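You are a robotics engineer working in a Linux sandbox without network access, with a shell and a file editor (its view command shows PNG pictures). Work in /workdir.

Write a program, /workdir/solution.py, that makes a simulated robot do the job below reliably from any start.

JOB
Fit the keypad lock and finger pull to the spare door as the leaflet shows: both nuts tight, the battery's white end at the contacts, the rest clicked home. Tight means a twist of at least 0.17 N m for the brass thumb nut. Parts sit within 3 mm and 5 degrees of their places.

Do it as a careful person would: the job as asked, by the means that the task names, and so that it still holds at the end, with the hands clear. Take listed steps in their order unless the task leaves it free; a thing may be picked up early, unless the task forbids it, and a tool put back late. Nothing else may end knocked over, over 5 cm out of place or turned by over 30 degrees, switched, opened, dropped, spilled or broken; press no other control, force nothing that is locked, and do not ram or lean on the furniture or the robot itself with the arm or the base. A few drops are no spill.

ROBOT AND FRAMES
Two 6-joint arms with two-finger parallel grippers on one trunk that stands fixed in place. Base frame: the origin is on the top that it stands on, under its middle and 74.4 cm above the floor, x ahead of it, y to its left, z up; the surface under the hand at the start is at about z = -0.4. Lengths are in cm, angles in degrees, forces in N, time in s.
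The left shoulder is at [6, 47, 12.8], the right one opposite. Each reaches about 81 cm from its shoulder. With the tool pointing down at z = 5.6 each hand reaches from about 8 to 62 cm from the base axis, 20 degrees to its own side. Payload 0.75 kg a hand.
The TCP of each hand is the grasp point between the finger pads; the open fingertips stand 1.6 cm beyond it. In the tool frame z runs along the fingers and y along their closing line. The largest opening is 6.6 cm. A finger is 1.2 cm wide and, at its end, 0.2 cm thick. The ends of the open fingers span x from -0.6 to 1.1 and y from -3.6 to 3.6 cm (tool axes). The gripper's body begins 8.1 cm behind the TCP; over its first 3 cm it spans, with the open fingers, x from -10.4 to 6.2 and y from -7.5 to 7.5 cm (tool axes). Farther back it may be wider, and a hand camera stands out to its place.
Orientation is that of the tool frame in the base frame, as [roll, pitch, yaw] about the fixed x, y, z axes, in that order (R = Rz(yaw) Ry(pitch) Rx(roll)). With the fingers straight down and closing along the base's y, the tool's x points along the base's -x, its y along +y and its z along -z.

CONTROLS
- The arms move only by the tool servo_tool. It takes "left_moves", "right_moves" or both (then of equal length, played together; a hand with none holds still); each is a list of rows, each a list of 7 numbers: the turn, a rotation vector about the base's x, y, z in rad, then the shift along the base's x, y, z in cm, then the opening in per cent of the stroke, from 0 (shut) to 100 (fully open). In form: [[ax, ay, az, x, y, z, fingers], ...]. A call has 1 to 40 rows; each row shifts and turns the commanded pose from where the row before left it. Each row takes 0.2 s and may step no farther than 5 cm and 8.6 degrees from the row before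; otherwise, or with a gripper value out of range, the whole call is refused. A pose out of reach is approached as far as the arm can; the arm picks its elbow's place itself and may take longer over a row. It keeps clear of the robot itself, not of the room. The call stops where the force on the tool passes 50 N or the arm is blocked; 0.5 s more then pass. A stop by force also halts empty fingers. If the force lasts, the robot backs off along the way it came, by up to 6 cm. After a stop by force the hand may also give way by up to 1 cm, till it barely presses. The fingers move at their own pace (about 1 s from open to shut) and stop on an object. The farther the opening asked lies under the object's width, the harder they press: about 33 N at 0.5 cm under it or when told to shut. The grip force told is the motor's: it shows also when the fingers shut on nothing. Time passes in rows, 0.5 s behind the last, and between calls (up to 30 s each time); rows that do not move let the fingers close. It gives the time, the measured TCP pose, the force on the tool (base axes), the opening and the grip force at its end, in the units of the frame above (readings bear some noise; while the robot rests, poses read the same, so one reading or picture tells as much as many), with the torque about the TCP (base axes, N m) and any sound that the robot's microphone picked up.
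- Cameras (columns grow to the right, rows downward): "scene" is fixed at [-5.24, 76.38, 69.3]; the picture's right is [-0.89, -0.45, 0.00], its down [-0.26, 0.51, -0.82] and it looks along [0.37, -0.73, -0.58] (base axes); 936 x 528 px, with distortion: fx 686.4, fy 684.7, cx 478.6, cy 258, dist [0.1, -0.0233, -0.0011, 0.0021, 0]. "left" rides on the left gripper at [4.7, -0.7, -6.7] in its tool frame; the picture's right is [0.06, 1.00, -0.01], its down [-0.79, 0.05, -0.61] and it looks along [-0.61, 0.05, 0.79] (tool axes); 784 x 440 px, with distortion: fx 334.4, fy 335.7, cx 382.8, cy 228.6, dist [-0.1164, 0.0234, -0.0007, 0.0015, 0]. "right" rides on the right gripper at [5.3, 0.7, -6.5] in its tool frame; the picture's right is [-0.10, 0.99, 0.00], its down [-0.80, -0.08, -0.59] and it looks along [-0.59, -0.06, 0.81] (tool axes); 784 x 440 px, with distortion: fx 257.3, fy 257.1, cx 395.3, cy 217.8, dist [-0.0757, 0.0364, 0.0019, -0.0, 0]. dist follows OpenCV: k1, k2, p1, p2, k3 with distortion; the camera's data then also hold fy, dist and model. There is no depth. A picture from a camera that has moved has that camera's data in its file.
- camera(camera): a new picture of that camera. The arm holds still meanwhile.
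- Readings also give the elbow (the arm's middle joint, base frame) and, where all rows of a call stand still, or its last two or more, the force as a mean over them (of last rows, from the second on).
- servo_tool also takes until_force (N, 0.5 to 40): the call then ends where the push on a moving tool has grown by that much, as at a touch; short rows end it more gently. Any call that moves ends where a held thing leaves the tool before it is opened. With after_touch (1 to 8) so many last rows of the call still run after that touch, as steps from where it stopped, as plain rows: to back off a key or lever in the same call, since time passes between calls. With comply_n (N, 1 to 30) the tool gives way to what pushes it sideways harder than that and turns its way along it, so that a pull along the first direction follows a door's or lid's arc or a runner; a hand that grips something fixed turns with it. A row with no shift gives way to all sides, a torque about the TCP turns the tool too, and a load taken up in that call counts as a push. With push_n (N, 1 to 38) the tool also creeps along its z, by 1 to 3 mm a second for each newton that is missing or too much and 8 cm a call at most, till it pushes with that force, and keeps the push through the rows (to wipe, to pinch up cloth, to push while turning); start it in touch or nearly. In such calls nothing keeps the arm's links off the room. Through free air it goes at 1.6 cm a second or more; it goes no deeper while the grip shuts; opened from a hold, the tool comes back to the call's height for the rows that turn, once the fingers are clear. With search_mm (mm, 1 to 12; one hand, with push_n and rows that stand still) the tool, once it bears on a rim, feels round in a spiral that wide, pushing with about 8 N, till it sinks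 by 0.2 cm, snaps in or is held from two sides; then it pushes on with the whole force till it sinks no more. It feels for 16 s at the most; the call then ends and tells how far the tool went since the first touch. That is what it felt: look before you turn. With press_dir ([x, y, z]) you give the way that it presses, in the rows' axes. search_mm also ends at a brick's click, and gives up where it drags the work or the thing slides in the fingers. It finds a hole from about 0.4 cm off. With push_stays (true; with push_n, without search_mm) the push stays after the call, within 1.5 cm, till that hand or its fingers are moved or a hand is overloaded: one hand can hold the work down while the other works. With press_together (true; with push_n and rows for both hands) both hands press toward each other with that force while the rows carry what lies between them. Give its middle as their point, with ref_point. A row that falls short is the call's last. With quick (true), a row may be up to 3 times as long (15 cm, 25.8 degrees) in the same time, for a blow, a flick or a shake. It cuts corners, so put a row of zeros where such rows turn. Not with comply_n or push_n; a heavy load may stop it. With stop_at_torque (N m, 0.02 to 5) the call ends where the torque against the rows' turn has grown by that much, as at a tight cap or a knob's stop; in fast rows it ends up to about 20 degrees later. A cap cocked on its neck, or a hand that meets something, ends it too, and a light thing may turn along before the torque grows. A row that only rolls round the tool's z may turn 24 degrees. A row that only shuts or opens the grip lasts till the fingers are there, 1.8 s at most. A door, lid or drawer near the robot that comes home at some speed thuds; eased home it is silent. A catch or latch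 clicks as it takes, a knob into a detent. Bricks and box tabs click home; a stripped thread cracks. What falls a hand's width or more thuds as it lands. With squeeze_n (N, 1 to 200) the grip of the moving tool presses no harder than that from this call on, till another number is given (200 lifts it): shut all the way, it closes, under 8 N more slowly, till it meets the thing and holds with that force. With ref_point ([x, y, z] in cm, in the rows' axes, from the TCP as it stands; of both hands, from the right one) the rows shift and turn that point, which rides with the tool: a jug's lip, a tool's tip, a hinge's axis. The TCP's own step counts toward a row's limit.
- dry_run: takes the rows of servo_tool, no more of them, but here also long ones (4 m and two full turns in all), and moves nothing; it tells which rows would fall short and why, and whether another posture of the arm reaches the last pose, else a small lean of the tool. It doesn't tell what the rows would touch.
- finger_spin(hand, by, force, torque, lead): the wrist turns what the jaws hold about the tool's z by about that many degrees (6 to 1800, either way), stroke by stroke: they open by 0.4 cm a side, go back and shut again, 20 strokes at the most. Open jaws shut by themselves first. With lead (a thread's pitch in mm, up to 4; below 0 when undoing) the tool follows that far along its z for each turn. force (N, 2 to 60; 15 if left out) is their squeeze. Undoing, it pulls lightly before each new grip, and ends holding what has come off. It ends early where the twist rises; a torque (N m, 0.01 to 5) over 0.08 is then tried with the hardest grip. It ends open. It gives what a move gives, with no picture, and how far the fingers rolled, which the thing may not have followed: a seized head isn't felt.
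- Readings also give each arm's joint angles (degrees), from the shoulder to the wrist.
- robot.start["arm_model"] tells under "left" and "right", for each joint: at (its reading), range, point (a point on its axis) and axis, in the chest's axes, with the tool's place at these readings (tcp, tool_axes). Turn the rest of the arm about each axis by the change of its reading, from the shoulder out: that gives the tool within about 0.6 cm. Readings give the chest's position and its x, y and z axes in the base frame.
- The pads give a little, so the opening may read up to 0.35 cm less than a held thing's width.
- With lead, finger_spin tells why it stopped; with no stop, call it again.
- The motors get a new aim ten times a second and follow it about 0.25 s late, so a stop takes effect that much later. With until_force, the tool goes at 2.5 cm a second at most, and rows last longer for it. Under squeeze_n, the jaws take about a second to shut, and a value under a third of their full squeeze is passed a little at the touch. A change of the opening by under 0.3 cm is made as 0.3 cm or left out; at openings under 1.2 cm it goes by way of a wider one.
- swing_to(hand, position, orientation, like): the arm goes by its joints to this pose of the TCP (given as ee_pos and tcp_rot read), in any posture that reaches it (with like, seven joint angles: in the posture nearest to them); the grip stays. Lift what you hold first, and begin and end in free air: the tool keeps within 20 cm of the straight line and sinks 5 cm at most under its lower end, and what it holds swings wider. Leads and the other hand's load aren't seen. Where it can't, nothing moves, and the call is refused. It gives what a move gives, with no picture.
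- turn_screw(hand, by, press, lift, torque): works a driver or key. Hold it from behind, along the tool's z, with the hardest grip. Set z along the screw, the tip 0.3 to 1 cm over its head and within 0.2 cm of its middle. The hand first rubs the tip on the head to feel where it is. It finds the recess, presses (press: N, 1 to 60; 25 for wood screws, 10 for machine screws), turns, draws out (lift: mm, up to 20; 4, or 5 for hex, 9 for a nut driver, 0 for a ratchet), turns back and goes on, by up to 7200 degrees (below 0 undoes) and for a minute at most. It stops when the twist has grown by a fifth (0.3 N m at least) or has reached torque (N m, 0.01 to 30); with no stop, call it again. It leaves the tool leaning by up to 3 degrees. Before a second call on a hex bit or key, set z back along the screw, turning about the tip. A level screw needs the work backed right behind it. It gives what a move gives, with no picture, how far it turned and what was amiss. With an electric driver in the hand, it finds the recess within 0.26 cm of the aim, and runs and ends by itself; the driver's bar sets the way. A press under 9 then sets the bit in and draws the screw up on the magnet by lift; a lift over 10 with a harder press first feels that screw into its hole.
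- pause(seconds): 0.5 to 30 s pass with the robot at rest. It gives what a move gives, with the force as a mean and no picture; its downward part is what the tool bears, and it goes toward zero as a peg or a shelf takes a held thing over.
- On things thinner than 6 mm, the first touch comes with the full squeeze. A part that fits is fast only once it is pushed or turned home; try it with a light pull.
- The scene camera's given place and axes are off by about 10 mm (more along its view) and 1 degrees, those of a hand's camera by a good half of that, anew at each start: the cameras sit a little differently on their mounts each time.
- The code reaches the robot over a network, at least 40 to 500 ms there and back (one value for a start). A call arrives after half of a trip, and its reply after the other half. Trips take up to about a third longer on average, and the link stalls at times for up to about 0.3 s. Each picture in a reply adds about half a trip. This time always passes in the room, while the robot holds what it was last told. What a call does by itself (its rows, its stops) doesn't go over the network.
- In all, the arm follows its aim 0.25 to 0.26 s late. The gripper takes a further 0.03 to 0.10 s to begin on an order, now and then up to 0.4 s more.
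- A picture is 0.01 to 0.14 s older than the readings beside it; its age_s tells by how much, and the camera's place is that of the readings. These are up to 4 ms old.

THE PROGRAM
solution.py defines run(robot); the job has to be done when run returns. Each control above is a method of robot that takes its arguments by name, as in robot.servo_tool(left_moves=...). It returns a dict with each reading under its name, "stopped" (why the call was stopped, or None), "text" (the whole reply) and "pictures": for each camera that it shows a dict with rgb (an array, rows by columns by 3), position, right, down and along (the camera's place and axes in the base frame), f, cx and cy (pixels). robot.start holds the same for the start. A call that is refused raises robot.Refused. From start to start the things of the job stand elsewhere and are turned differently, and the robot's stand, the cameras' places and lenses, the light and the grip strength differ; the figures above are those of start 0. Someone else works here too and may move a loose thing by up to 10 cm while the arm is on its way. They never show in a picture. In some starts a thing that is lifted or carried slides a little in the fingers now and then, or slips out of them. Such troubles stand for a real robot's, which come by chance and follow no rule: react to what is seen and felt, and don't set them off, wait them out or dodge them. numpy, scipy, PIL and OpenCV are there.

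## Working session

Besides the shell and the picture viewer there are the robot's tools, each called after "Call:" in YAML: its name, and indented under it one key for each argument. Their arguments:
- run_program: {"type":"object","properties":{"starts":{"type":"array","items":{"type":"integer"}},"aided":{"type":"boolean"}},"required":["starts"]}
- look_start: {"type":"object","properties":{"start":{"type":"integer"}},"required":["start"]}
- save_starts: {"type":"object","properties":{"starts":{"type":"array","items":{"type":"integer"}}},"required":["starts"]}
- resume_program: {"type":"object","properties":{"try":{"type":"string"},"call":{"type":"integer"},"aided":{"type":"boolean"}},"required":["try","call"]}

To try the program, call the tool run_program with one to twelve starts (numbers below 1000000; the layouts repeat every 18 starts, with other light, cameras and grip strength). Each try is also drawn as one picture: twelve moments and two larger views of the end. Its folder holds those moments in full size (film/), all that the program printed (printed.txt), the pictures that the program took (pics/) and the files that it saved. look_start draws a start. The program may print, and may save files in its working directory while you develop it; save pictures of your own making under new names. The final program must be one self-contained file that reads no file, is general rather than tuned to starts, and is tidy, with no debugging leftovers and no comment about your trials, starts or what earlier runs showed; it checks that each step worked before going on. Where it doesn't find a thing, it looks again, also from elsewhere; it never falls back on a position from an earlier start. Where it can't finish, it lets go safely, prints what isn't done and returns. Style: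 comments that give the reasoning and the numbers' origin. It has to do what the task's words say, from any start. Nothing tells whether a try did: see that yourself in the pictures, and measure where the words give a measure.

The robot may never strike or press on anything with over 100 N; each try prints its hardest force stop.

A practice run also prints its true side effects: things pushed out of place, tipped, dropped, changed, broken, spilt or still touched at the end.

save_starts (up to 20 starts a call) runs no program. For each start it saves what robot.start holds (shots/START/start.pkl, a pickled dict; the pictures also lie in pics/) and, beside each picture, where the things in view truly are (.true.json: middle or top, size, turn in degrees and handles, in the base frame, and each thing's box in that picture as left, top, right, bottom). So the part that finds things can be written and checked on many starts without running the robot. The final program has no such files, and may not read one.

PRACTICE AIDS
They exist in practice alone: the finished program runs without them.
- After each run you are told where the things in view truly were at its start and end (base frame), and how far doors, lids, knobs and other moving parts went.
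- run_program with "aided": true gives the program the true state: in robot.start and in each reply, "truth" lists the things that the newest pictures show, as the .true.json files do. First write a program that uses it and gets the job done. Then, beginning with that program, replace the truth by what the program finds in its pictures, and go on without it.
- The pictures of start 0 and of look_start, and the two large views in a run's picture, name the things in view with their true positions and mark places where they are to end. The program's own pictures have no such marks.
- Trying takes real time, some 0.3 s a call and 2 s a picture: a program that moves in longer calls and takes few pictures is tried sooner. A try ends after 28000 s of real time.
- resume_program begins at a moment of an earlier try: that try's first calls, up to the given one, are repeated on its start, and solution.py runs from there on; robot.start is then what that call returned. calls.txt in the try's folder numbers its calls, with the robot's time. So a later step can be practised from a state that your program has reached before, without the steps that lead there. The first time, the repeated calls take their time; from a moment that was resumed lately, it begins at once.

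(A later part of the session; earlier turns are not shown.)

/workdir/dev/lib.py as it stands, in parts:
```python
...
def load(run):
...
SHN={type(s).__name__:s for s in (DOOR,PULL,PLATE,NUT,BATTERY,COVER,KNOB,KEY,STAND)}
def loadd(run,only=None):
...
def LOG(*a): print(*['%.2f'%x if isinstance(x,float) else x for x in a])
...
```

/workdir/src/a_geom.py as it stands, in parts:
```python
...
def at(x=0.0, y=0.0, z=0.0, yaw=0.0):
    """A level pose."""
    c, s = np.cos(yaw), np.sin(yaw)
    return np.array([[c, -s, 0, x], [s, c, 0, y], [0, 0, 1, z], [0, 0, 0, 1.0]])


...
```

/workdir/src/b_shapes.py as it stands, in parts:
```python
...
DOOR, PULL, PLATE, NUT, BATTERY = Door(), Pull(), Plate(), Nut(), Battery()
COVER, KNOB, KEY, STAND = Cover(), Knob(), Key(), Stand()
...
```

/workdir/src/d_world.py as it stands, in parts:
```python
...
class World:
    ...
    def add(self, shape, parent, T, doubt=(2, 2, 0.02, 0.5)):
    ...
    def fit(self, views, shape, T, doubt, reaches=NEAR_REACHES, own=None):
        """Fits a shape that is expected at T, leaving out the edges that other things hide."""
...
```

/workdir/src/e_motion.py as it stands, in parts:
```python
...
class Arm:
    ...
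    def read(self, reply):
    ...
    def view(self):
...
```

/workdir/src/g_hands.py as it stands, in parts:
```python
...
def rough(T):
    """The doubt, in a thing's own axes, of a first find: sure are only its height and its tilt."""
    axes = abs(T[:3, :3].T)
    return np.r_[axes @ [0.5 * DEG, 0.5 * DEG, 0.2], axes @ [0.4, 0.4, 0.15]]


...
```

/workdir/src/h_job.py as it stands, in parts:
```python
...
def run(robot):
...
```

View /workdir/dev/m.jpg

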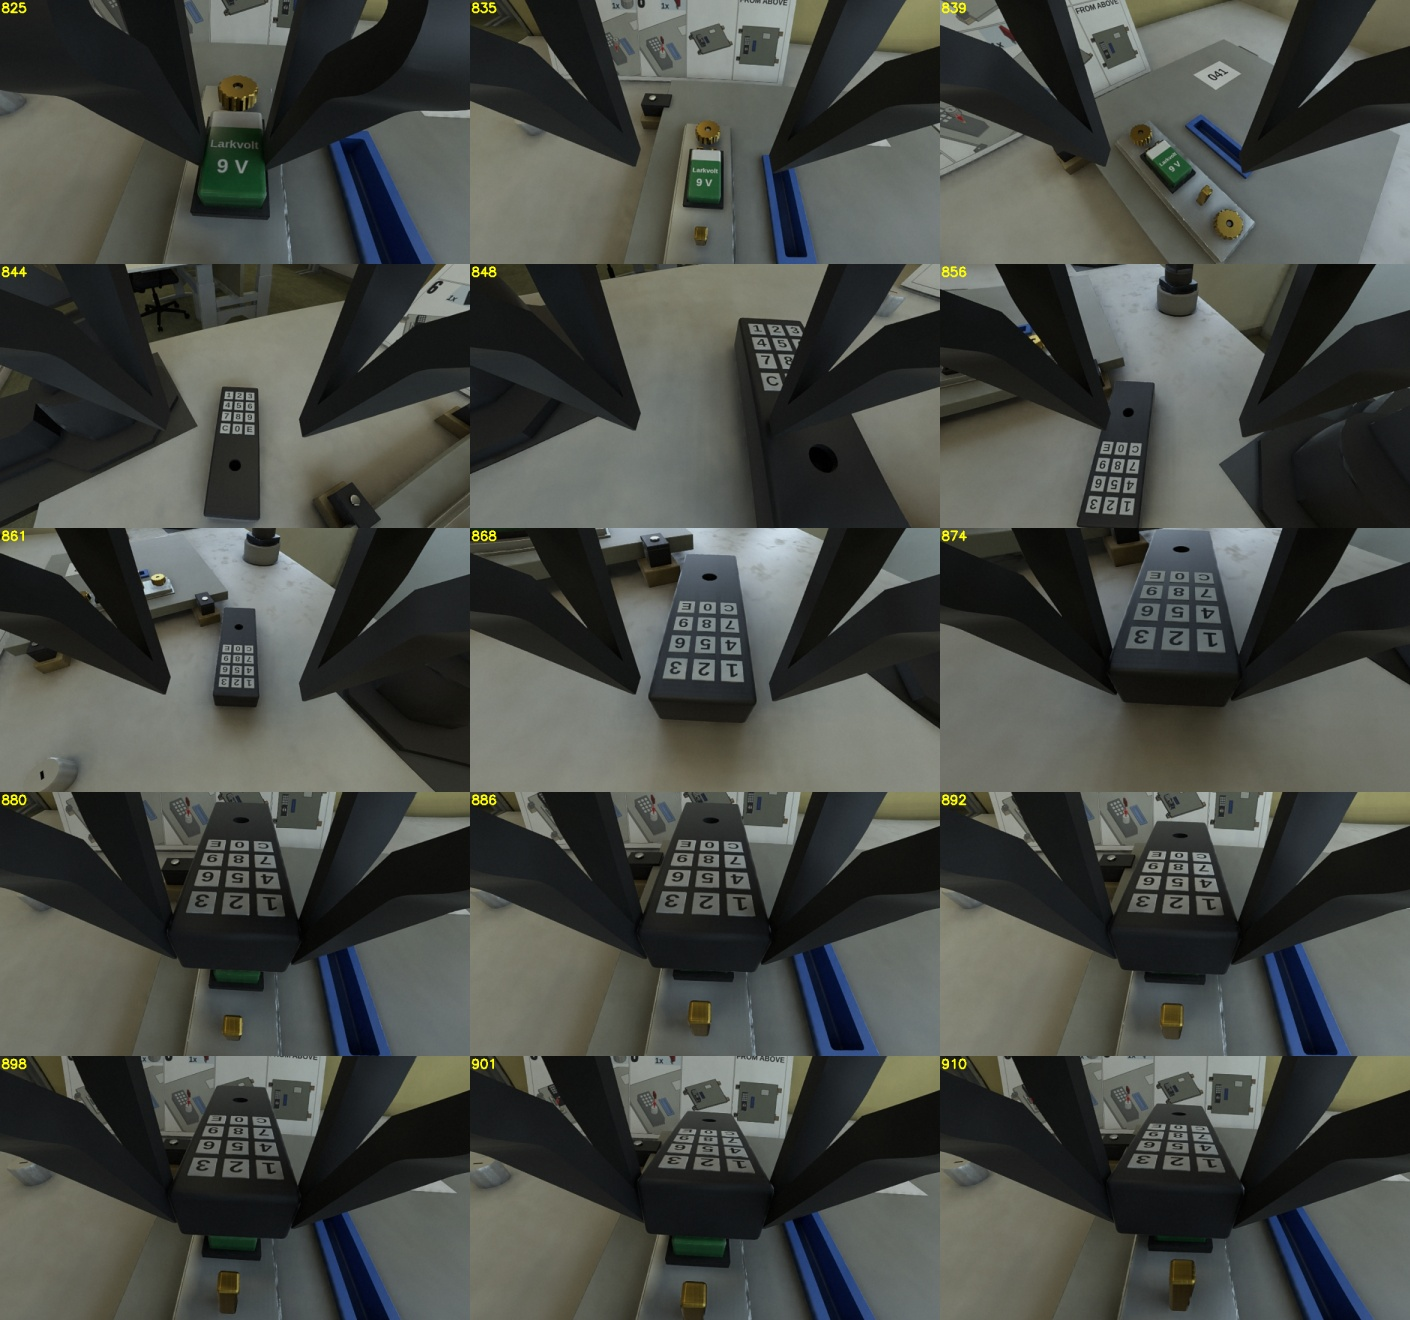

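```bash
cd /workdir && cat src/c_vision.py && grep -n "class Cover" -A32 src/b_shapes.py
```

```text
# ------------------------------------------------------------------------------------------
# Pictures: seeking a shape by the directions of its edges, and fitting it to a part of a pixel.
# ------------------------------------------------------------------------------------------

FAINT = 0.008  # the least edge, as a share of the picture's middle brightness for each pixel


class View:
    """One picture of a hand's camera, with the arm's readings at that moment."""

    def __init__(self, hand, picture, joints, width, holding=()):
        self.hand, self.joints, self.width, self.lens = hand, joints, width, picture
        self.holding = holding  # (shape, its pose in the tool's frame), if any
        image = np.asarray(picture["rgb"], np.float32)
        # The upper part is mostly bench or door, both grey: it sets brightness and colour cast.
        self.image = image / np.maximum(np.median(image[:200:3, ::3], axis=(0, 1)), 30)
        self.clear = np.zeros(image.shape[:2], np.uint8)
        self.clear[4:-4, 4:-4] = 1

    def project(self, points):
        lens = self.lens
        depth = np.maximum(points[..., 2], 0.1)
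        x, y = points[..., 0] / depth, points[..., 1] / depth
        k1, k2, p1, p2, k3 = lens.get("dist", np.zeros(5))
        r = np.minimum(x * x + y * y, 5)
        gain = 1 + r * (k1 + r * (k2 + r * k3))
        u = (x * gain + 2 * p1 * x * y + p2 * (r + 2 * x * x)) * lens["f"] + lens["cx"]
        v = (y * gain + p1 * (r + 2 * y * y) + 2 * p2 * x * y) * lens.get("fy", lens["f"])
        return np.stack([u, v + lens["cy"]], -1)

    def blot(self, mask, corners):
        """Clears from the mask what a convex body covers (its corners in the camera's frame)."""
        points = np.vstack([(corners + share * (corners[:, None] - corners)).reshape(-1, 3)
                            for share in (0.25, 0.5)] + [corners])
        points = points[points[:, 2] > 0.5]
        if len(points):
            pixels = np.clip(self.project(points), -2e4, 2e4).astype(np.int32)
            cv2.fillConvexPoly(mask, cv2.convexHull(pixels), 0)
            cv2.polylines(mask, [cv2.convexHull(pixels)], True, 0, 5)

    def blot_fingers(self, mount):
        for side in (1, -1):
            corners = (FINGER + [0, self.width / 2, 0]) * [1, side, 1]
            self.blot(self.clear, place(inv(mount), corners))

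    def shows(self, pixels):
        columns, rows = np.clip(pixels, 0, np.array(self.clear.shape[::-1]) - 1).astype(int).T
        return self.clear[rows, columns] > 0

    def edge_offsets(self, pixels, normals, spans, shades, reach):
        """How far along each normal the picture's edge lies, and how strong it is."""
        steps = np.arange(-reach - 2, reach + 2.01, 0.5)
        grid = (pixels[:, None, None] + normals[:, None, None] * steps[:, None, None]
                + spans[:, None, None] * np.linspace(-0.4, 0.4, 5)[:, None])
        grid = grid.reshape(len(pixels), -1, 2).astype(np.float32)
        cuts = cv2.remap(self.image, grid, None, cv2.INTER_CUBIC, borderMode=cv2.BORDER_REPLICATE)
        cuts = cuts.reshape(len(pixels), len(steps), 5, 3).mean(2)
        fall = -2 * gaussian_filter1d(cuts, 1.5, axis=1, order=1, mode="nearest")
        fall = np.where((shades == ANY)[:, None], norm(fall) / np.sqrt(3),
                        np.einsum("ndc,nc->nd", fall, SHADES[shades]))
        peak = (fall >= np.roll(fall, 1, 1)) & (fall >= np.roll(fall, -1, 1)) & (abs(steps) <= reach)
        best = np.clip(np.argmax(peak * fall / (1 + (steps / reach)**2), 1), 1, len(steps) - 2)
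        each = np.arange(len(pixels))
        before, top, after = fall[each, best - 1], fall[each, best], fall[each, best + 1]
        offsets = steps[best] + 0.25 * (before - after) / np.minimum(before - 2 * top + after, -1e-9)
        strengths = top * peak[each, best]
        return np.where(strengths > FAINT, offsets, 0), np.where(strengths > FAINT, strengths, 0)

    def equations(self, T, rows, reach):
        """Weighted rows [slope to T's twist, offset] of the edges in view, and which agree."""
        stretch = np.cumsum(rows[:, 11]).astype(int)
        shown = self.shows(self.project(place(T, rows[:, :3])))
        if not shown.any():
            return np.zeros((0, 7)), np.zeros(0, bool)
        rows, stretch = rows[shown], stretch[shown]
        points = place(T, rows[:, :3])
        pixels = self.project(points)
        slopes = np.stack([self.project(points + 0.01 * axis) - pixels for axis in T[:3, :3].T], 2)
        slopes /= 0.01
        tangents = np.einsum("nij,nj->ni", slopes, rows[:, 3:6])
        normals = unit(tangents[:, ::-1] * [1, -1])
        normals *= np.sign(np.einsum("ni,nij,nj->n", normals, slopes, rows[:, 6:9]))[:, None]
        offsets, strengths = self.edge_offsets(pixels, normals, tangents * rows[:, 10:11],
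                                               rows[:, 9].astype(int), reach)
        slopes = np.einsum("ni,nij->nj", normals, slopes)
        # Besides the grain of each edge (0.4 px), a whole stretch may be off together: by blur
        # (0.2 px) and by rounded edges and the error of the size (0.015 cm). So most of what a
        # stretch has in common is taken out, and its direction keeps the full weight.
        bias = np.hypot(0.2, 0.015 * norm(slopes))
        weights = np.minimum(1, strengths / (4 * FAINT)) / 0.4**2
        weights /= 1 + offsets**2 / (bias**2 + (reach / 4)**2)
        table = np.c_[np.cross(rows[:, :3], slopes), slopes, offsets]
        mates = (stretch[:, None] == stretch) * (weights + 1e-9)
        total = mates.sum(1)
        table -= mates @ table * ((1 - (1 + total * bias**2)**-0.5) / total)[:, None]
        table *= np.sqrt(weights)[:, None]
        return table, (strengths > 0) & (abs(offsets) < 0.3 + 2 * bias)


class Fit:
    """The pose, in a camera's frame, at which a shape's edges lie best on some pictures.

    shots: for each picture its view, that camera's frame as seen in it, and edges(eye). doubt: how
    far each part of the twist may be from the start. Afterwards root @ twist - target is the
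    misfit, in sigmas, that the pictures alone give a pose near this one; share is the part of the
    edges in view that agree, and count their number.
    """

    def __init__(self, shots, start, doubt, reaches):
        self.pose = start
        prior = np.diag(1 / np.asarray(doubt, float))
        for reach in reaches:
            seen = [frame @ self.pose for _, frame, _ in shots]
            tables, agree = zip(*[view.equations(T, edges(inv(T)[:3, 3]), reach)
                                  for (view, _, edges), T in zip(shots, seen)])
            table = np.linalg.qr(np.vstack(tables + (np.zeros((7, 7)),)), mode="r")[:6]
            self.root = table[:, :6]
            pull_back = prior @ to_twist(inv(self.pose) @ start)
            step = np.linalg.lstsq(np.vstack([self.root, prior]), np.r_[table[:, 6], pull_back],
                                   rcond=None)[0]
            self.pose = self.pose @ from_twist(step)
            self.target = table[:, 6] - self.root @ step
        agree = np.concatenate(agree)
        self.count, self.share = int(agree.sum()), float(agree.sum() / max(len(agree), 1))
        self.merit = self.count * self.share**3


def find_mount(views, stated):
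    """The camera's pose on the tool, from the fingers: its stated place may be 2 cm off."""
    steps = np.arange(-3, 3.1, 0.2)
    shifts = np.stack(np.meshgrid(steps, steps, steps), -1).reshape(-1, 1, 3)
    scores = -0.5 * len(views) * norm(shifts[:, 0])
    for view in views:
        rows = finger_edges(view.width)[::2]
        grey = cv2.GaussianBlur(view.image.mean(2), (0, 0), 2)
        outward = unit(rows[:, 6:9]) * 0.2
        for sign in (1, -1):
            points = place(inv(stated), rows[:, :3] + sign * outward) - shifts @ stated[:3, :3]
            shade = cv2.remap(grey, view.project(points).astype(np.float32), None, cv2.INTER_LINEAR,
                              borderMode=cv2.BORDER_REPLICATE)
            scores = scores + sign * np.minimum(shade, 1).sum(1)
    start = inv(at(*shifts[scores.argmax(), 0]) @ stated)
    shots = [(view, np.eye(4), lambda _, width=view.width: finger_edges(width)) for view in views]
    return Fit(shots, start, [0.4 * DEG] * 3 + [0.5] * 3, (16, 12, 12, 8, 8, 4, 3, 2, 2))


class PlanView:
    """A picture laid out on a level plane, with how strongly each cell is an edge of each kind."""
    WAYS = 16

    def __init__(self, view, mask, camera, height, low, high, cell):
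        self.eye, self.height, self.low, self.cell = camera[:3, 3], height, low, cell
        x, y = np.mgrid[low[0]:high[0]:cell, low[1]:high[1]:cell].astype(np.float32)
        points = place(inv(camera).astype(np.float32), np.stack([x, y, 0 * x + height], -1))
        pixels = view.project(points).astype(np.float32)
        blur = max(0.6, 0.5 * cell * view.lens["f"] / max(self.eye[2] - height, 5))
        image = cv2.remap(cv2.GaussianBlur(view.image, (0, 0), blur), pixels, None, cv2.INTER_LINEAR)
        self.shown = cv2.erode(cv2.remap(mask, pixels, None, cv2.INTER_NEAREST), None)
        self.slopes = [cv2.Sobel(image, -1, 0, 1) / -8, cv2.Sobel(image, -1, 1, 0) / -8]
        self.falls, self.maps = {}, {}

    def response(self, shade, way):
        if shade not in self.falls:
            x, y = (slope @ SHADES[LIGHT if shade == ANY else shade] for slope in self.slopes)
            size = np.hypot(x, y) + 1e-6
            self.falls[shade] = x / size, y / size, size / (size + (0.02 if shade == ANY else 0.04))
        if (shade, way) not in self.maps:
            x, y, strength = self.falls[shade]
            angle = way * 2 * np.pi / self.WAYS
            along = x * float(np.cos(angle)) + y * float(np.sin(angle))
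            along = abs(along) if shade == ANY else np.maximum(along, 0)
            sharp = along * along * along * strength
            # A cell's leeway; and what cannot be seen counts about as much as clutter does.
            self.maps[shade, way] = np.where(self.shown, 0.3 * sharp + 0.7 * cv2.dilate(sharp, None),
                                             np.float32(0.22))
        return self.maps[shade, way]

    def match(self, shape, T, cells):
        """The best score of the shape within so many cells of the pose T, and the pose there."""
        rows = shape.edges(place(inv(T), self.eye))
        rows = rows[::1 + len(rows) // 90]
        rays = [place(T, rows[:, :3] + 0.01 * step) - self.eye
                for step in (0, rows[:, 3:6], rows[:, 6:9])]
        points, ahead, out = (self.eye[:2] + ray[:, :2] * (self.height - self.eye[2]) / ray[:, 2:]
                              for ray in rays)
        normals = (ahead - points)[:, ::-1] * [1, -1]
        normals *= np.sign((normals * (out - points)).sum(1))[:, None]
        ways = np.round(np.arctan2(normals[:, 1], normals[:, 0]) * self.WAYS / (2 * np.pi))
        corners = np.round((points - self.low) / self.cell).astype(int) - cells
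        size = 2 * cells + 1
        total = np.zeros((size, size), np.float32)
        for (i, j), shade, way in zip(corners.tolist(), rows[:, 9].astype(int).tolist(),
                                      (ways.astype(int) % self.WAYS).tolist()):
            window = self.response(shade, way)[max(i, 0):i + size, max(j, 0):j + size]
            if window.shape == total.shape:
                total += window
        best = np.array(np.unravel_index(total.argmax(), total.shape))
        return total.max() / max(len(rows), 10), at(*(best - cells) * self.cell) @ T


def seek(view, mask, camera, shape, centre, radius, spread=np.pi):
    """Likely (score, pose) of a shape round a level pose, the best first."""
    size = radius_of(shape)
    margin = radius + size + 4
    plan = PlanView(view, mask, camera, centre[2, 3] + shape.face, centre[:2, 3] - margin,
                    centre[:2, 3] + margin, shape.cell)
    spread = min(spread, shape.period / 2)
    turns = int(2 * spread * size / (3 * shape.cell)) + 1
    yaws = ((np.arange(turns) + 0.5) / turns * 2 - 1) * spread
    # A thing looks the same only while it is seen from much the same side: so go tile by tile.
    tiles = int(np.ceil(radius / (0.2 * (camera[2, 3] - centre[2, 3]))))
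    middles = ((np.arange(tiles) + 0.5) / tiles * 2 - 1) * radius
    cells = int(radius / tiles / shape.cell) + 1
    found = []
    for T in (at(x, y) @ centre for x in middles for y in middles):
        i, j = ((T[:2, 3] - plan.low) / shape.cell).astype(int)
        steep = norm(T[:2, 3] - camera[:2, 3]) < 2 * (camera[2, 3] - centre[2, 3])
        if steep and plan.shown[i - cells:i + cells, j - cells:j + cells].any():
            found += [plan.match(shape, T @ at(yaw=yaw), cells) for yaw in yaws]
    return sorted(found, key=lambda item: -item[0])


182:class Cover:
183-    name, face, period, cell = "keypad cover", 3.0, 2 * np.pi, 0.25
184-    TOP = 2.9
185-    body = (rect(17.4, 5.56), 0, TOP)
186-    solids = [body]
187-    marks = np.vstack([rim(rect(1.45, 1.23, 1.3 + 1.867 * i, 1.564 * j), 3.04, LIGHT, 0.7)
188-                       for i in range(4) for j in (-1, 0, 1)]
189-                      + [rim(disc(1.35, Plate.SPINDLE_X), TOP, ANY)])
190-
191-    def edges(self, eye):
192-        rows = silhouette(*self.body, eye, DARK, 0.4)
193-        return np.vstack([self.marks, rows]) if eye[2] > self.TOP else rows
194-
195-
196-class Knob:
197-    """The keyway runs along x; the underside has the square hole for the spindle."""
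198-    name, face, period, cell = "knob", 2.5, np.pi, 0.1
199-    solids = [(disc(3.2), 0, 2.5)]
200-    band = (disc(3.2, sides=12), 0, 2.25)
201-    top = np.vstack([rim(disc(2.95), 2.5, ANY), rim(rect(0.845, 0.225), 2.5, DARK, 0.08)])
202-
203-    def edges(self, eye):
204-        slope = (eye[2] - self.face / 2) / norm(eye[:2])
205-        if slope > 0.85:
206-            # From high above, the shiny side mirrors the bench, so that the foot does not show.
207-            rows = silhouette(*self.band, eye, ANY, 0.5, foot=slope < 1.15)
208-            return np.vstack([self.top, rows[rows[:, 2] < 2.2]])
209-        # From the side it is mostly seen after a fall, at any roll: so its holes count as round.
210-        rows = silhouette(disc(3.2), 0.1, 2.4, eye, ANY, 0.4)
211-        if abs(slope) < 0.3:
212-            return rows
213-        end, hole = (2.45, 0.3) if slope > 0 else (0.05, 0.85)
214-        return np.vstack([rows, rim(disc(3.05), end, ANY, keep=facing(disc(3.05), eye)),
```

```bash
cd /workdir && cat dev/lib.py && cat dev/lg.sh && cat dev/drop.py
```

```text
import os; os.environ["OPENBLAS_NUM_THREADS"]="1"
import glob,pickle,time,sys
for f in sorted(glob.glob('/workdir/src/[a-z]_*.py')): exec(compile(open(f).read(),f,'exec'))
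np.set_printoptions(precision=2,suppress=True,linewidth=190)
def rd(d,h): return pose(Rotation.from_euler('xyz',d[h+'_tcp_rot'],degrees=True).as_matrix(),d[h+'_ee_pos'])
def mkview(p,d,h,name=''):
    T=rd(d,h); v=View(h,p,inverse(h,T),d[h+'_gripper_width']); U,_,W=np.linalg.svd(np.array([p['right'],p['down'],p['along']]).T)
    v.stated=inv(T)@pose(U@W,p['position']); v.name=name; v.tool=T; return v
def tru(l):
    o={}
    for t in l: o.setdefault(t['name'].split()[-1],[]).append(at(*t['centre'][:2],t['foot_top_z'][0],(t['yaw']+90)*DEG))
    return o
def load(run):
    log=pickle.load(open(run+'/log.pkl','rb')); fs=sorted(glob.glob(run+'/pics/*.png'))[3:]; out=[]; last=log[0][2]; k=0
    for n,a,d,c in log:
        if 't' in d: last=d
        if n=='camera':
            h=a['camera']; f=fs[k]; k+=1; assert h in f
            if h=='scene': continue
            v=mkview({**d['pictures'][h],'rgb':cv2.imread(f)[:,:,::-1]},last,h,f.split('/')[-1][:-4]); v.truth=tru(d.get('truth',[])); out.append(v)
    return out
def draw(v,T,rows,im=None,col=(0,255,0)):
    im=v.lens['rgb'][:,:,::-1].copy() if im is None else im
    for p in np.clip(v.project(place(T,rows[:,:3])),-1e4,1e4).round().astype(int): cv2.circle(im,tuple(p.tolist()),0,col,-1)
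    return im
def crop(v,T,rows,size=300,txt=''):
    u=v.project(place(T,rows[:,:3])); ok=v.shows(u); w=u[ok] if ok.any() else np.array([[0,0],[783,439]]); c=(w.min(0)+w.max(0))/2; s=-size/((w.max(0)-w.min(0)).max()+24)
    im=cv2.warpAffine(v.lens['rgb'][:,:,::-1].copy(),np.array([[s,0,size/2-s*c[0]],[0,s,size/2-s*c[1]]]),(size,size),flags=2)
    ag=np.zeros(len(u),bool); ag[ok]=v.equations(T,rows,2)[1]
    for p,o,a in zip(u,ok,ag): cv2.circle(im,tuple(np.clip(((p-c)*s+size/2).round(),-1e4,1e4).astype(int).tolist()),1,(0,255,0) if a else (0,0,255) if o else (255,0,255),-1)
    cv2.putText(im,txt,(2,12),0,.45,(0,255,255)); return im
def sheet(L,cols,out='dev/m.jpg'):
    L=list(L)
    while len(L)%cols: L.append(L[0]*0)
    cv2.imwrite(out,np.vstack([np.hstack(L[i:i+cols]) for i in range(0,len(L),cols)]))
SHN={type(s).__name__:s for s in (DOOR,PULL,PLATE,NUT,BATTERY,COVER,KNOB,KEY,STAND)}
def loadd(run,only=None):
    D=pickle.load(open(f'/workdir/runs/{run}/dev.pkl','rb')); out=[]
    fs=sorted(glob.glob(f'/workdir/runs/{run}/pics/*.png'),key=lambda f:int(f.split('/')[-1].split('_')[0]))[3:]
    for d,f in zip(D['views'],fs):
        if only is not None and d['n'] not in only: continue
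        im=cv2.imread(f)
        if im is None: continue
        v=View(d['hand'],{**d['lens'],'rgb':im[:,:,::-1]},d['joints'],d['width'],[(SHN[s],g) for s,g in d['holding']]); v.d=d; v.n=d['n']; v.truth=tru(d['truth']); out.append(v)
        if 'mount' in d: v.blot_fingers(d['mount'])
    return out,D['log']
def LOG(*a): print(*['%.2f'%x if isinstance(x,float) else x for x in a])
def TW(T):
    t=to_twist(T); return f'{t[3:]} r{(t[:3]/DEG).round(1)}'
def TRUTH(*a): return ''
def offline(run):
    A,log=loadd(run); W=World(); import json
    for h in SIDE:
        vs=[v for v in A if v.hand==h]; p=vs[0].lens; st=inv(forward(h,vs[0].joints)[0])@pose(np.column_stack([p['right'],p['down'],p['along']]),p['position'])
        W.mounts[h]=inv(find_mount([v for v in vs if v.width>1.5][:4],st).pose)
        for v in vs: v.blot_fingers(W.mounts[h])
    W.find_door(A[:14]); return W,A
class _D: pass
class FakeArm:
    def __init__(s,h): s.hand=h
    def can_reach(s,T): return True
def state(run,n=10**9):
    V=[v for v in pickle.load(open(f'/workdir/runs/{run}/dev.pkl','rb'))['views'] if v['n']<=n and 'present' in v]
    W=World(); J=Job.__new__(Job); J.world=W; J.fitted=[]; J.arms={h:FakeArm(h) for h in SIDE}; P=V[-1]['present']
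    D=[T for s,T in P if s=='Door'][0]; W.bench.value[2]=D[2,3]-3.8; W.door=W.add(DOOR,W.bench,D)
    for s,T in P:
        if s!='Door':
            sp=W.add(SHN[s],W.bench if T[2,3]<D[2,3]-2 else W.door,T); l=place(inv(D),T[:3,3])
            if sp.parent is W.door and abs(l[0])<7.5 and -1<l[1]<9: J.fitted.append(sp)
    return J
def options(J,spot,k=8):
    room=Room(J.world,[spot]+J.mates(spot.shape)); c=sorted([(grasp_cost(room,h,spot.shape,spot.pose,g),i,h,g) for h in SIDE for i,g in enumerate(grasps(spot.shape,spot.pose))],key=lambda x:x[0])
    for cost,i,h,g in c[:k]:
        if cost<np.inf: print('  %.1f'%cost,h,TW(g.tool@DOWN),'w',g.width,'o %.1f'%g.opening,(lambda s:s and TW(inv(spot.pose)@s[-1]@spot.pose))(J.slide_for(J.arms[h],spot,g)))
# lg.sh run from to [maxchars] : compact log between two patterns
sed -n "/$2/,/$3/p" /workdir/runs/$1/log.txt | grep -v "weak\|settle\|dry_run\|at grasp${X:+\\|$X}" | sed 's/ [0-9]*s\]/]/; s/  */ /g; s/\[ /[/g; s/ \]/]/g; s/\b0\././g; s/servo_tool//; s/; the commanded pose is now the measured one//' | cut -c1-${W:-150} | head -c ${4:-3000}
# practice only: lets parts fall during a carry
_rng=[None]; _seen={}
_travel=Hands.travel; _send=Arm.send
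def _t(self,arm,tool):
    if _rng[0] is None: _rng[0]=np.random.default_rng(int(abs(arm.q).sum()*1e4)+SEED)
    arm.drop=False
    if arm.held and norm((arm.tool-tool)[:2,3])>6 and arm.held not in _seen:
        _seen[arm.held]=1; arm.drop=_rng[0].random()<PDROP.get(arm.held,0)
    try: _travel(self,arm,tool)
    finally: arm.drop=False
def _s(self,poses,**o):
    if getattr(self,'drop',False) and norm((poses[0]-poses[-1])[:2,3])>5:
        self.drop=False; k=int(_rng[0].integers(2,len(poses)+1)); _send(self,poses[:k]); LOG('DROP',self.held.name,(self.tool@self.grip)[:3,3])
        self.robot.servo_tool(**{self.hand+'_moves':[[0]*6+[min(100,(self.width+.5)/6.6*100)]]*5})
        return _send(self,[self.reading]*3)
    return _send(self,poses,**o)
Hands.travel=_t; Arm.send=_s
SEED=1; PDROP={s:.4 for s in (PULL,PLATE,NUT,BATTERY,COVER,KNOB,KEY,STAND)}
```

```bash
cd /workdir && sed -n '/^class Pull/,/^class Cover/p' src/b_shapes.py && sed -n '/^class Stand/,$p' src/b_shapes.py && ls runs | tail -50 | tr '\n' ' '
```

```text
class Pull:
    name, face, period, cell = "finger pull", 2.0, np.pi, 0.25
    flange, body = (rect(10.16, 3.15), 1.55, 1.97), (rect(9.3, 2.2), 0, 1.55)
    solids = [flange, body]

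    def edges(self, eye):
        rows = np.vstack([silhouette(*self.flange, eye, BLUE), silhouette(*self.body, eye, BLUE),
                          rim(rect(8.62, 1.78), 2.0, DARK)])
        return rows[~hidden(rows[:, :3], eye, self.solids)]


class Plate:
    name, face, period, cell = "lock plate", 1.3, 2 * np.pi, 0.2
    TOP, FRAME_X, SPINDLE_X = 1.0, 1.81, -3.41
    body, frame = (rect(16.8, 5.04), 0, TOP), (rect(5.55, 3.34, FRAME_X), TOP, 1.59)
    contacts = (rect(0.3, 2.1, 4.42), TOP, 2.4)
    spindle = (rect(0.68, 0.68, SPINDLE_X), TOP, 4.38)
    solids = [(rect(17.4, 5.6), 0, 0.3), body, frame, contacts, spindle]

    def edges(self, eye):
        rows = np.vstack([silhouette(*self.frame, eye, DARK), silhouette(*self.spindle, eye, BRASS),
                          floor_seen(rect(4.98, 2.77, self.FRAME_X), *self.frame[1:], eye, LIGHT),
                          rim(self.body[0], self.TOP, ANY, 0.7)]
                         + [rim(disc(0.75, side * Door.STUD_X, 0, 12), self.TOP, DARK)
                            for side in (-1, 1)])
        return rows[~hidden(rows[:, :3], eye, [self.body, self.contacts, self.spindle])]


class Nut:
    name, face, period, cell = "thumb nut", 1.3, 0.0, 0.15
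    solids = [(disc(2.5), 0, 1.4)]
    knurl = (disc(2.39, sides=37), 0.25, 1.33)

    def edges(self, eye):
        hole = rim(disc(0.65), 1.4 if eye[2] > 0.7 else 0, DARK)
        return np.vstack([silhouette(*self.knurl, eye, BRASS), hole])


class Battery:
    """A green block with a white band on top at its +x end, and two terminals beyond that."""
    name, face, period, cell = "battery", 1.75, 2 * np.pi, 0.2
    BAND = 0.9
    body = (rect(4.45, 2.6, -0.175), 0, 1.75)
    solids = [body]
    marks = np.vstack([rim(rect(1.1, 2.5, 1.5), 1.75, LIGHT, 0.15, (1, 1, 0, 1)),
                       line([BAND, -1.2, 1.75], [BAND, 1.2, 1.75], [1, 0, 0], GREEN)])

    def edges(self, eye):
        rows = silhouette(*self.body, eye, GREEN, 0.2)
        if eye[2] < self.face:
            return rows
        green = rows[:, 0] < np.where(rows[:, 2] > 1.7, self.BAND, 2.0)
        return np.vstack([rows[green], self.marks])


class Cover:
class Stand:
    name, face, period, cell = "key stand", 1.8, np.pi / 2, 0.2
    KEY_FOOT = 0.7
    solids = [(rect(4.4, 4.4), 0, 1.8)]

    def edges(self, eye):
        return silhouette(*self.solids[0], eye, BRASS)


@lru_cache
def shape_points(shape):
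    return np.vstack([rim(polygon, z, ANY, 0.7)[:, :3] for polygon, low, high in shape.solids
                      for z in (low, high - 0.05)]
                     + [np.c_[polygon, np.full(len(polygon), (low + high) / 2)]
                        for polygon, low, high in shape.solids if len(polygon) == 4])


def radius_of(shape):
    return max(norm(polygon).max() for polygon, _, _ in shape.solids)


def underside(shape, T):
    return place(T, shape_points(shape))[:, 2].min()


def resting(shape, rotation):
    """The pose of a shape that is turned like this and rests on the origin."""
    points = shape_points(shape) @ rotation.T
    return pose(rotation, -points.min(0) - np.ptp(points, axis=0) * [0.5, 0.5, 0])


class Tipped:
    """A shape that leans or lies on another face, in a level frame under its middle."""
    period = 2 * np.pi

    def __init__(self, shape, rotation):
        size = np.ptp(shape_points(shape) @ rotation.T, axis=0)
        self.shape, self.inner = shape, resting(shape, rotation)
        self.solids = [(rect(*size[:2]), 0, size[2])]
        self.face, self.cell = 0.6 * size[2], shape.cell

    def edges(self, eye):
        rows = self.shape.edges(place(inv(self.inner), eye))
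        turn = self.inner[:3, :3].T
        return np.c_[place(self.inner, rows[:, :3]), rows[:, 3:6] @ turn, rows[:, 6:9] @ turn,
                     rows[:, 9:]]


DOOR, PULL, PLATE, NUT, BATTERY = Door(), Pull(), Plate(), Nut(), Battery()
COVER, KNOB, KEY, STAND = Cover(), Knob(), Key(), Stand()

TIP = 1.58  # the fingertips' z in the tool frame
# Corners of one finger: x, y outward from its pad, z.
FINGER = np.array([[-0.15, -0.02, 1.6], [0.9, -0.02, 1.6], [-0.15, 0.3, 1.6], [0.9, 0.3, 1.6],
                   [1.4, 0.2, -0.9], [1.4, 1.5, -0.9], [-1.7, 0.4, -2.4], [-1.7, 2.0, -2.4],
                   [2.1, 0.6, -4], [2.1, 3.8, -4], [-3.6, 0.9, -8], [-3.6, 3.8, -8]])


def finger_edges(width):
    rows = []
    for side in (1, -1):
        tip_a, tip_b, back, flank, front = (
            np.array([[-0.13, -0.01, 1.55], [0.85, 0, 1.57], [-1.59, 0.396, -2.4],
                      [0.85, 0.172, 1.57], [1.33, 1.271, -0.9]]) + [0, width / 2, 0]) * [1, side, 1]
        rows += [line(tip_a, tip_b, [0, -side, 1], DARK, 0.12),
                 line(tip_a, back, [-1, -side, 0], DARK, 0.2),
                 line(flank, front, [1, 0, 0], DARK, 0.2)]
    return np.vstack(rows)


027_start23 027_start24 028_start18 028_start20 028_start22 028_start24 028_start27 028_start28 028_start29 028_start30 028_start31 028_start32 028_start33 028_start35 029_start18 029_start24 029_start27 029_start34 029_start35 029_start37 029_start39 029_start40 029_start41 029_start43 029_start44 029_start46 030_start54 030_start55 030_start56 030_start57 030_start60 030_start61 030_start62 030_start63 030_start67 030_start69 030_start70 030_start71 031_start72 031_start73 031_start74 031_start75 031_start76 031_start77 031_start78 031_start79 031_start80 031_start81 031_start82 031_start83 
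```

```bash
cd /workdir && cat > dev/t40.py <<'EOF'
exec(open('dev/lib.py').read())
from multiprocessing import Pool
TW_={COVER:[at(8.2*f+k*1.867,yaw=np.pi*f) for f in (0,1) for k in (-1,0,1) if f or k]+[at(yaw=np.pi)],
     PLATE:[at(yaw=np.pi),at(3.62,yaw=np.pi)], BATTERY:[at(-0.35,yaw=np.pi),at(-1.5,yaw=np.pi)]}
def one(run):
    D=pickle.load(open(f'runs/{run}/dev.pkl','rb'))['views']; L=open(f'runs/{run}/log.txt').read()
    ns={int(m[0]):m[1] for m in re.findall(r'\[(\d+) \d+s\]\s+again (keypad cover|lock plate|battery)',L)}
    V,_=loadd(run,list(ns)); out=[]
    for v in V:
        shape={'keypad cover':COVER,'lock plate':PLATE,'battery':BATTERY}[ns[v.n]]
        nxt=[d for d in D if d['n']>v.n][0]
        P=[T for s,T in nxt['present'] if SHN[s] is shape]
        if not P: continue
        W=World(); W.camera=lambda view:view.d['camera']
        for s,T in v.d['present']:
            if SHN[s] is not shape: W.add(SHN[s],W.bench,T)
        F=[W.fit([v],shape,P[0]@t,rough(P[0])) for t in [np.eye(4)]+TW_[shape]]
        b=max(F[1:],key=lambda f:f.merit)
        out.append((shape.name,run[-2:],v.n,F[0].count,F[0].share,b.count,b.share,F.index(b),b.merit/max(F[0].merit,1e-3)))
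    return out
R=[os.path.basename(r) for r in sorted(glob.glob('runs/02[89]*')+glob.glob('runs/030*'))]
with Pool(6) as p: O=sum(p.map(one,R),[])
for name in ('keypad cover','lock plate','battery'):
    o=sorted([x for x in O if x[0]==name],key=lambda x:-x[-1]); print(name,len(o),'true share pct',np.percentile([x[4] for x in o],[0,10,50]),'twin',np.percentile([x[6] for x in o],[50,90,100]))
    for x in o[:6]: LOG('  ',*x[1:])
EOF
timeout 550 python dev/t40.py
```

```text
keypad cover 37 true share pct [0.74 0.84 0.94] twin [0.76 0.85 0.98]
   46 1262 108 0.84 108 0.84 6 1.00
   46 1310 112 0.98 112 0.98 6 1.00
   61 718 109 0.85 109 0.85 6 1.00
   61 754 102 0.80 102 0.80 6 1.00
   55 714 216 0.99 181 0.86 1 0.56
   32 802 232 0.94 142 0.90 4 0.55
lock plate 35 true share pct [0.7  0.92 0.96] twin [0.77 0.81 0.86]
   37 181 129 0.70 105 0.74 2 0.94
   67 193 187 0.94 152 0.81 2 0.53
   30 183 173 0.93 135 0.81 2 0.53
   67 173 194 0.94 157 0.80 2 0.49
   35 232 199 0.99 143 0.86 2 0.46
   35 267 193 0.96 147 0.80 2 0.45
battery 39 true share pct [0.82 0.89 0.95] twin [0.64 0.8  1.  ]
   71 802 66 0.99 39 1.00 2 0.62
   35 649 66 1.00 38 1.00 2 0.58
   35 1351 65 1.00 37 1.00 2 0.57
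   46 1115 88 0.85 55 0.81 2 0.55
   30 714 86 1.00 83 0.80 1 0.49
   28 1212 91 0.88 54 0.79 2 0.44
```

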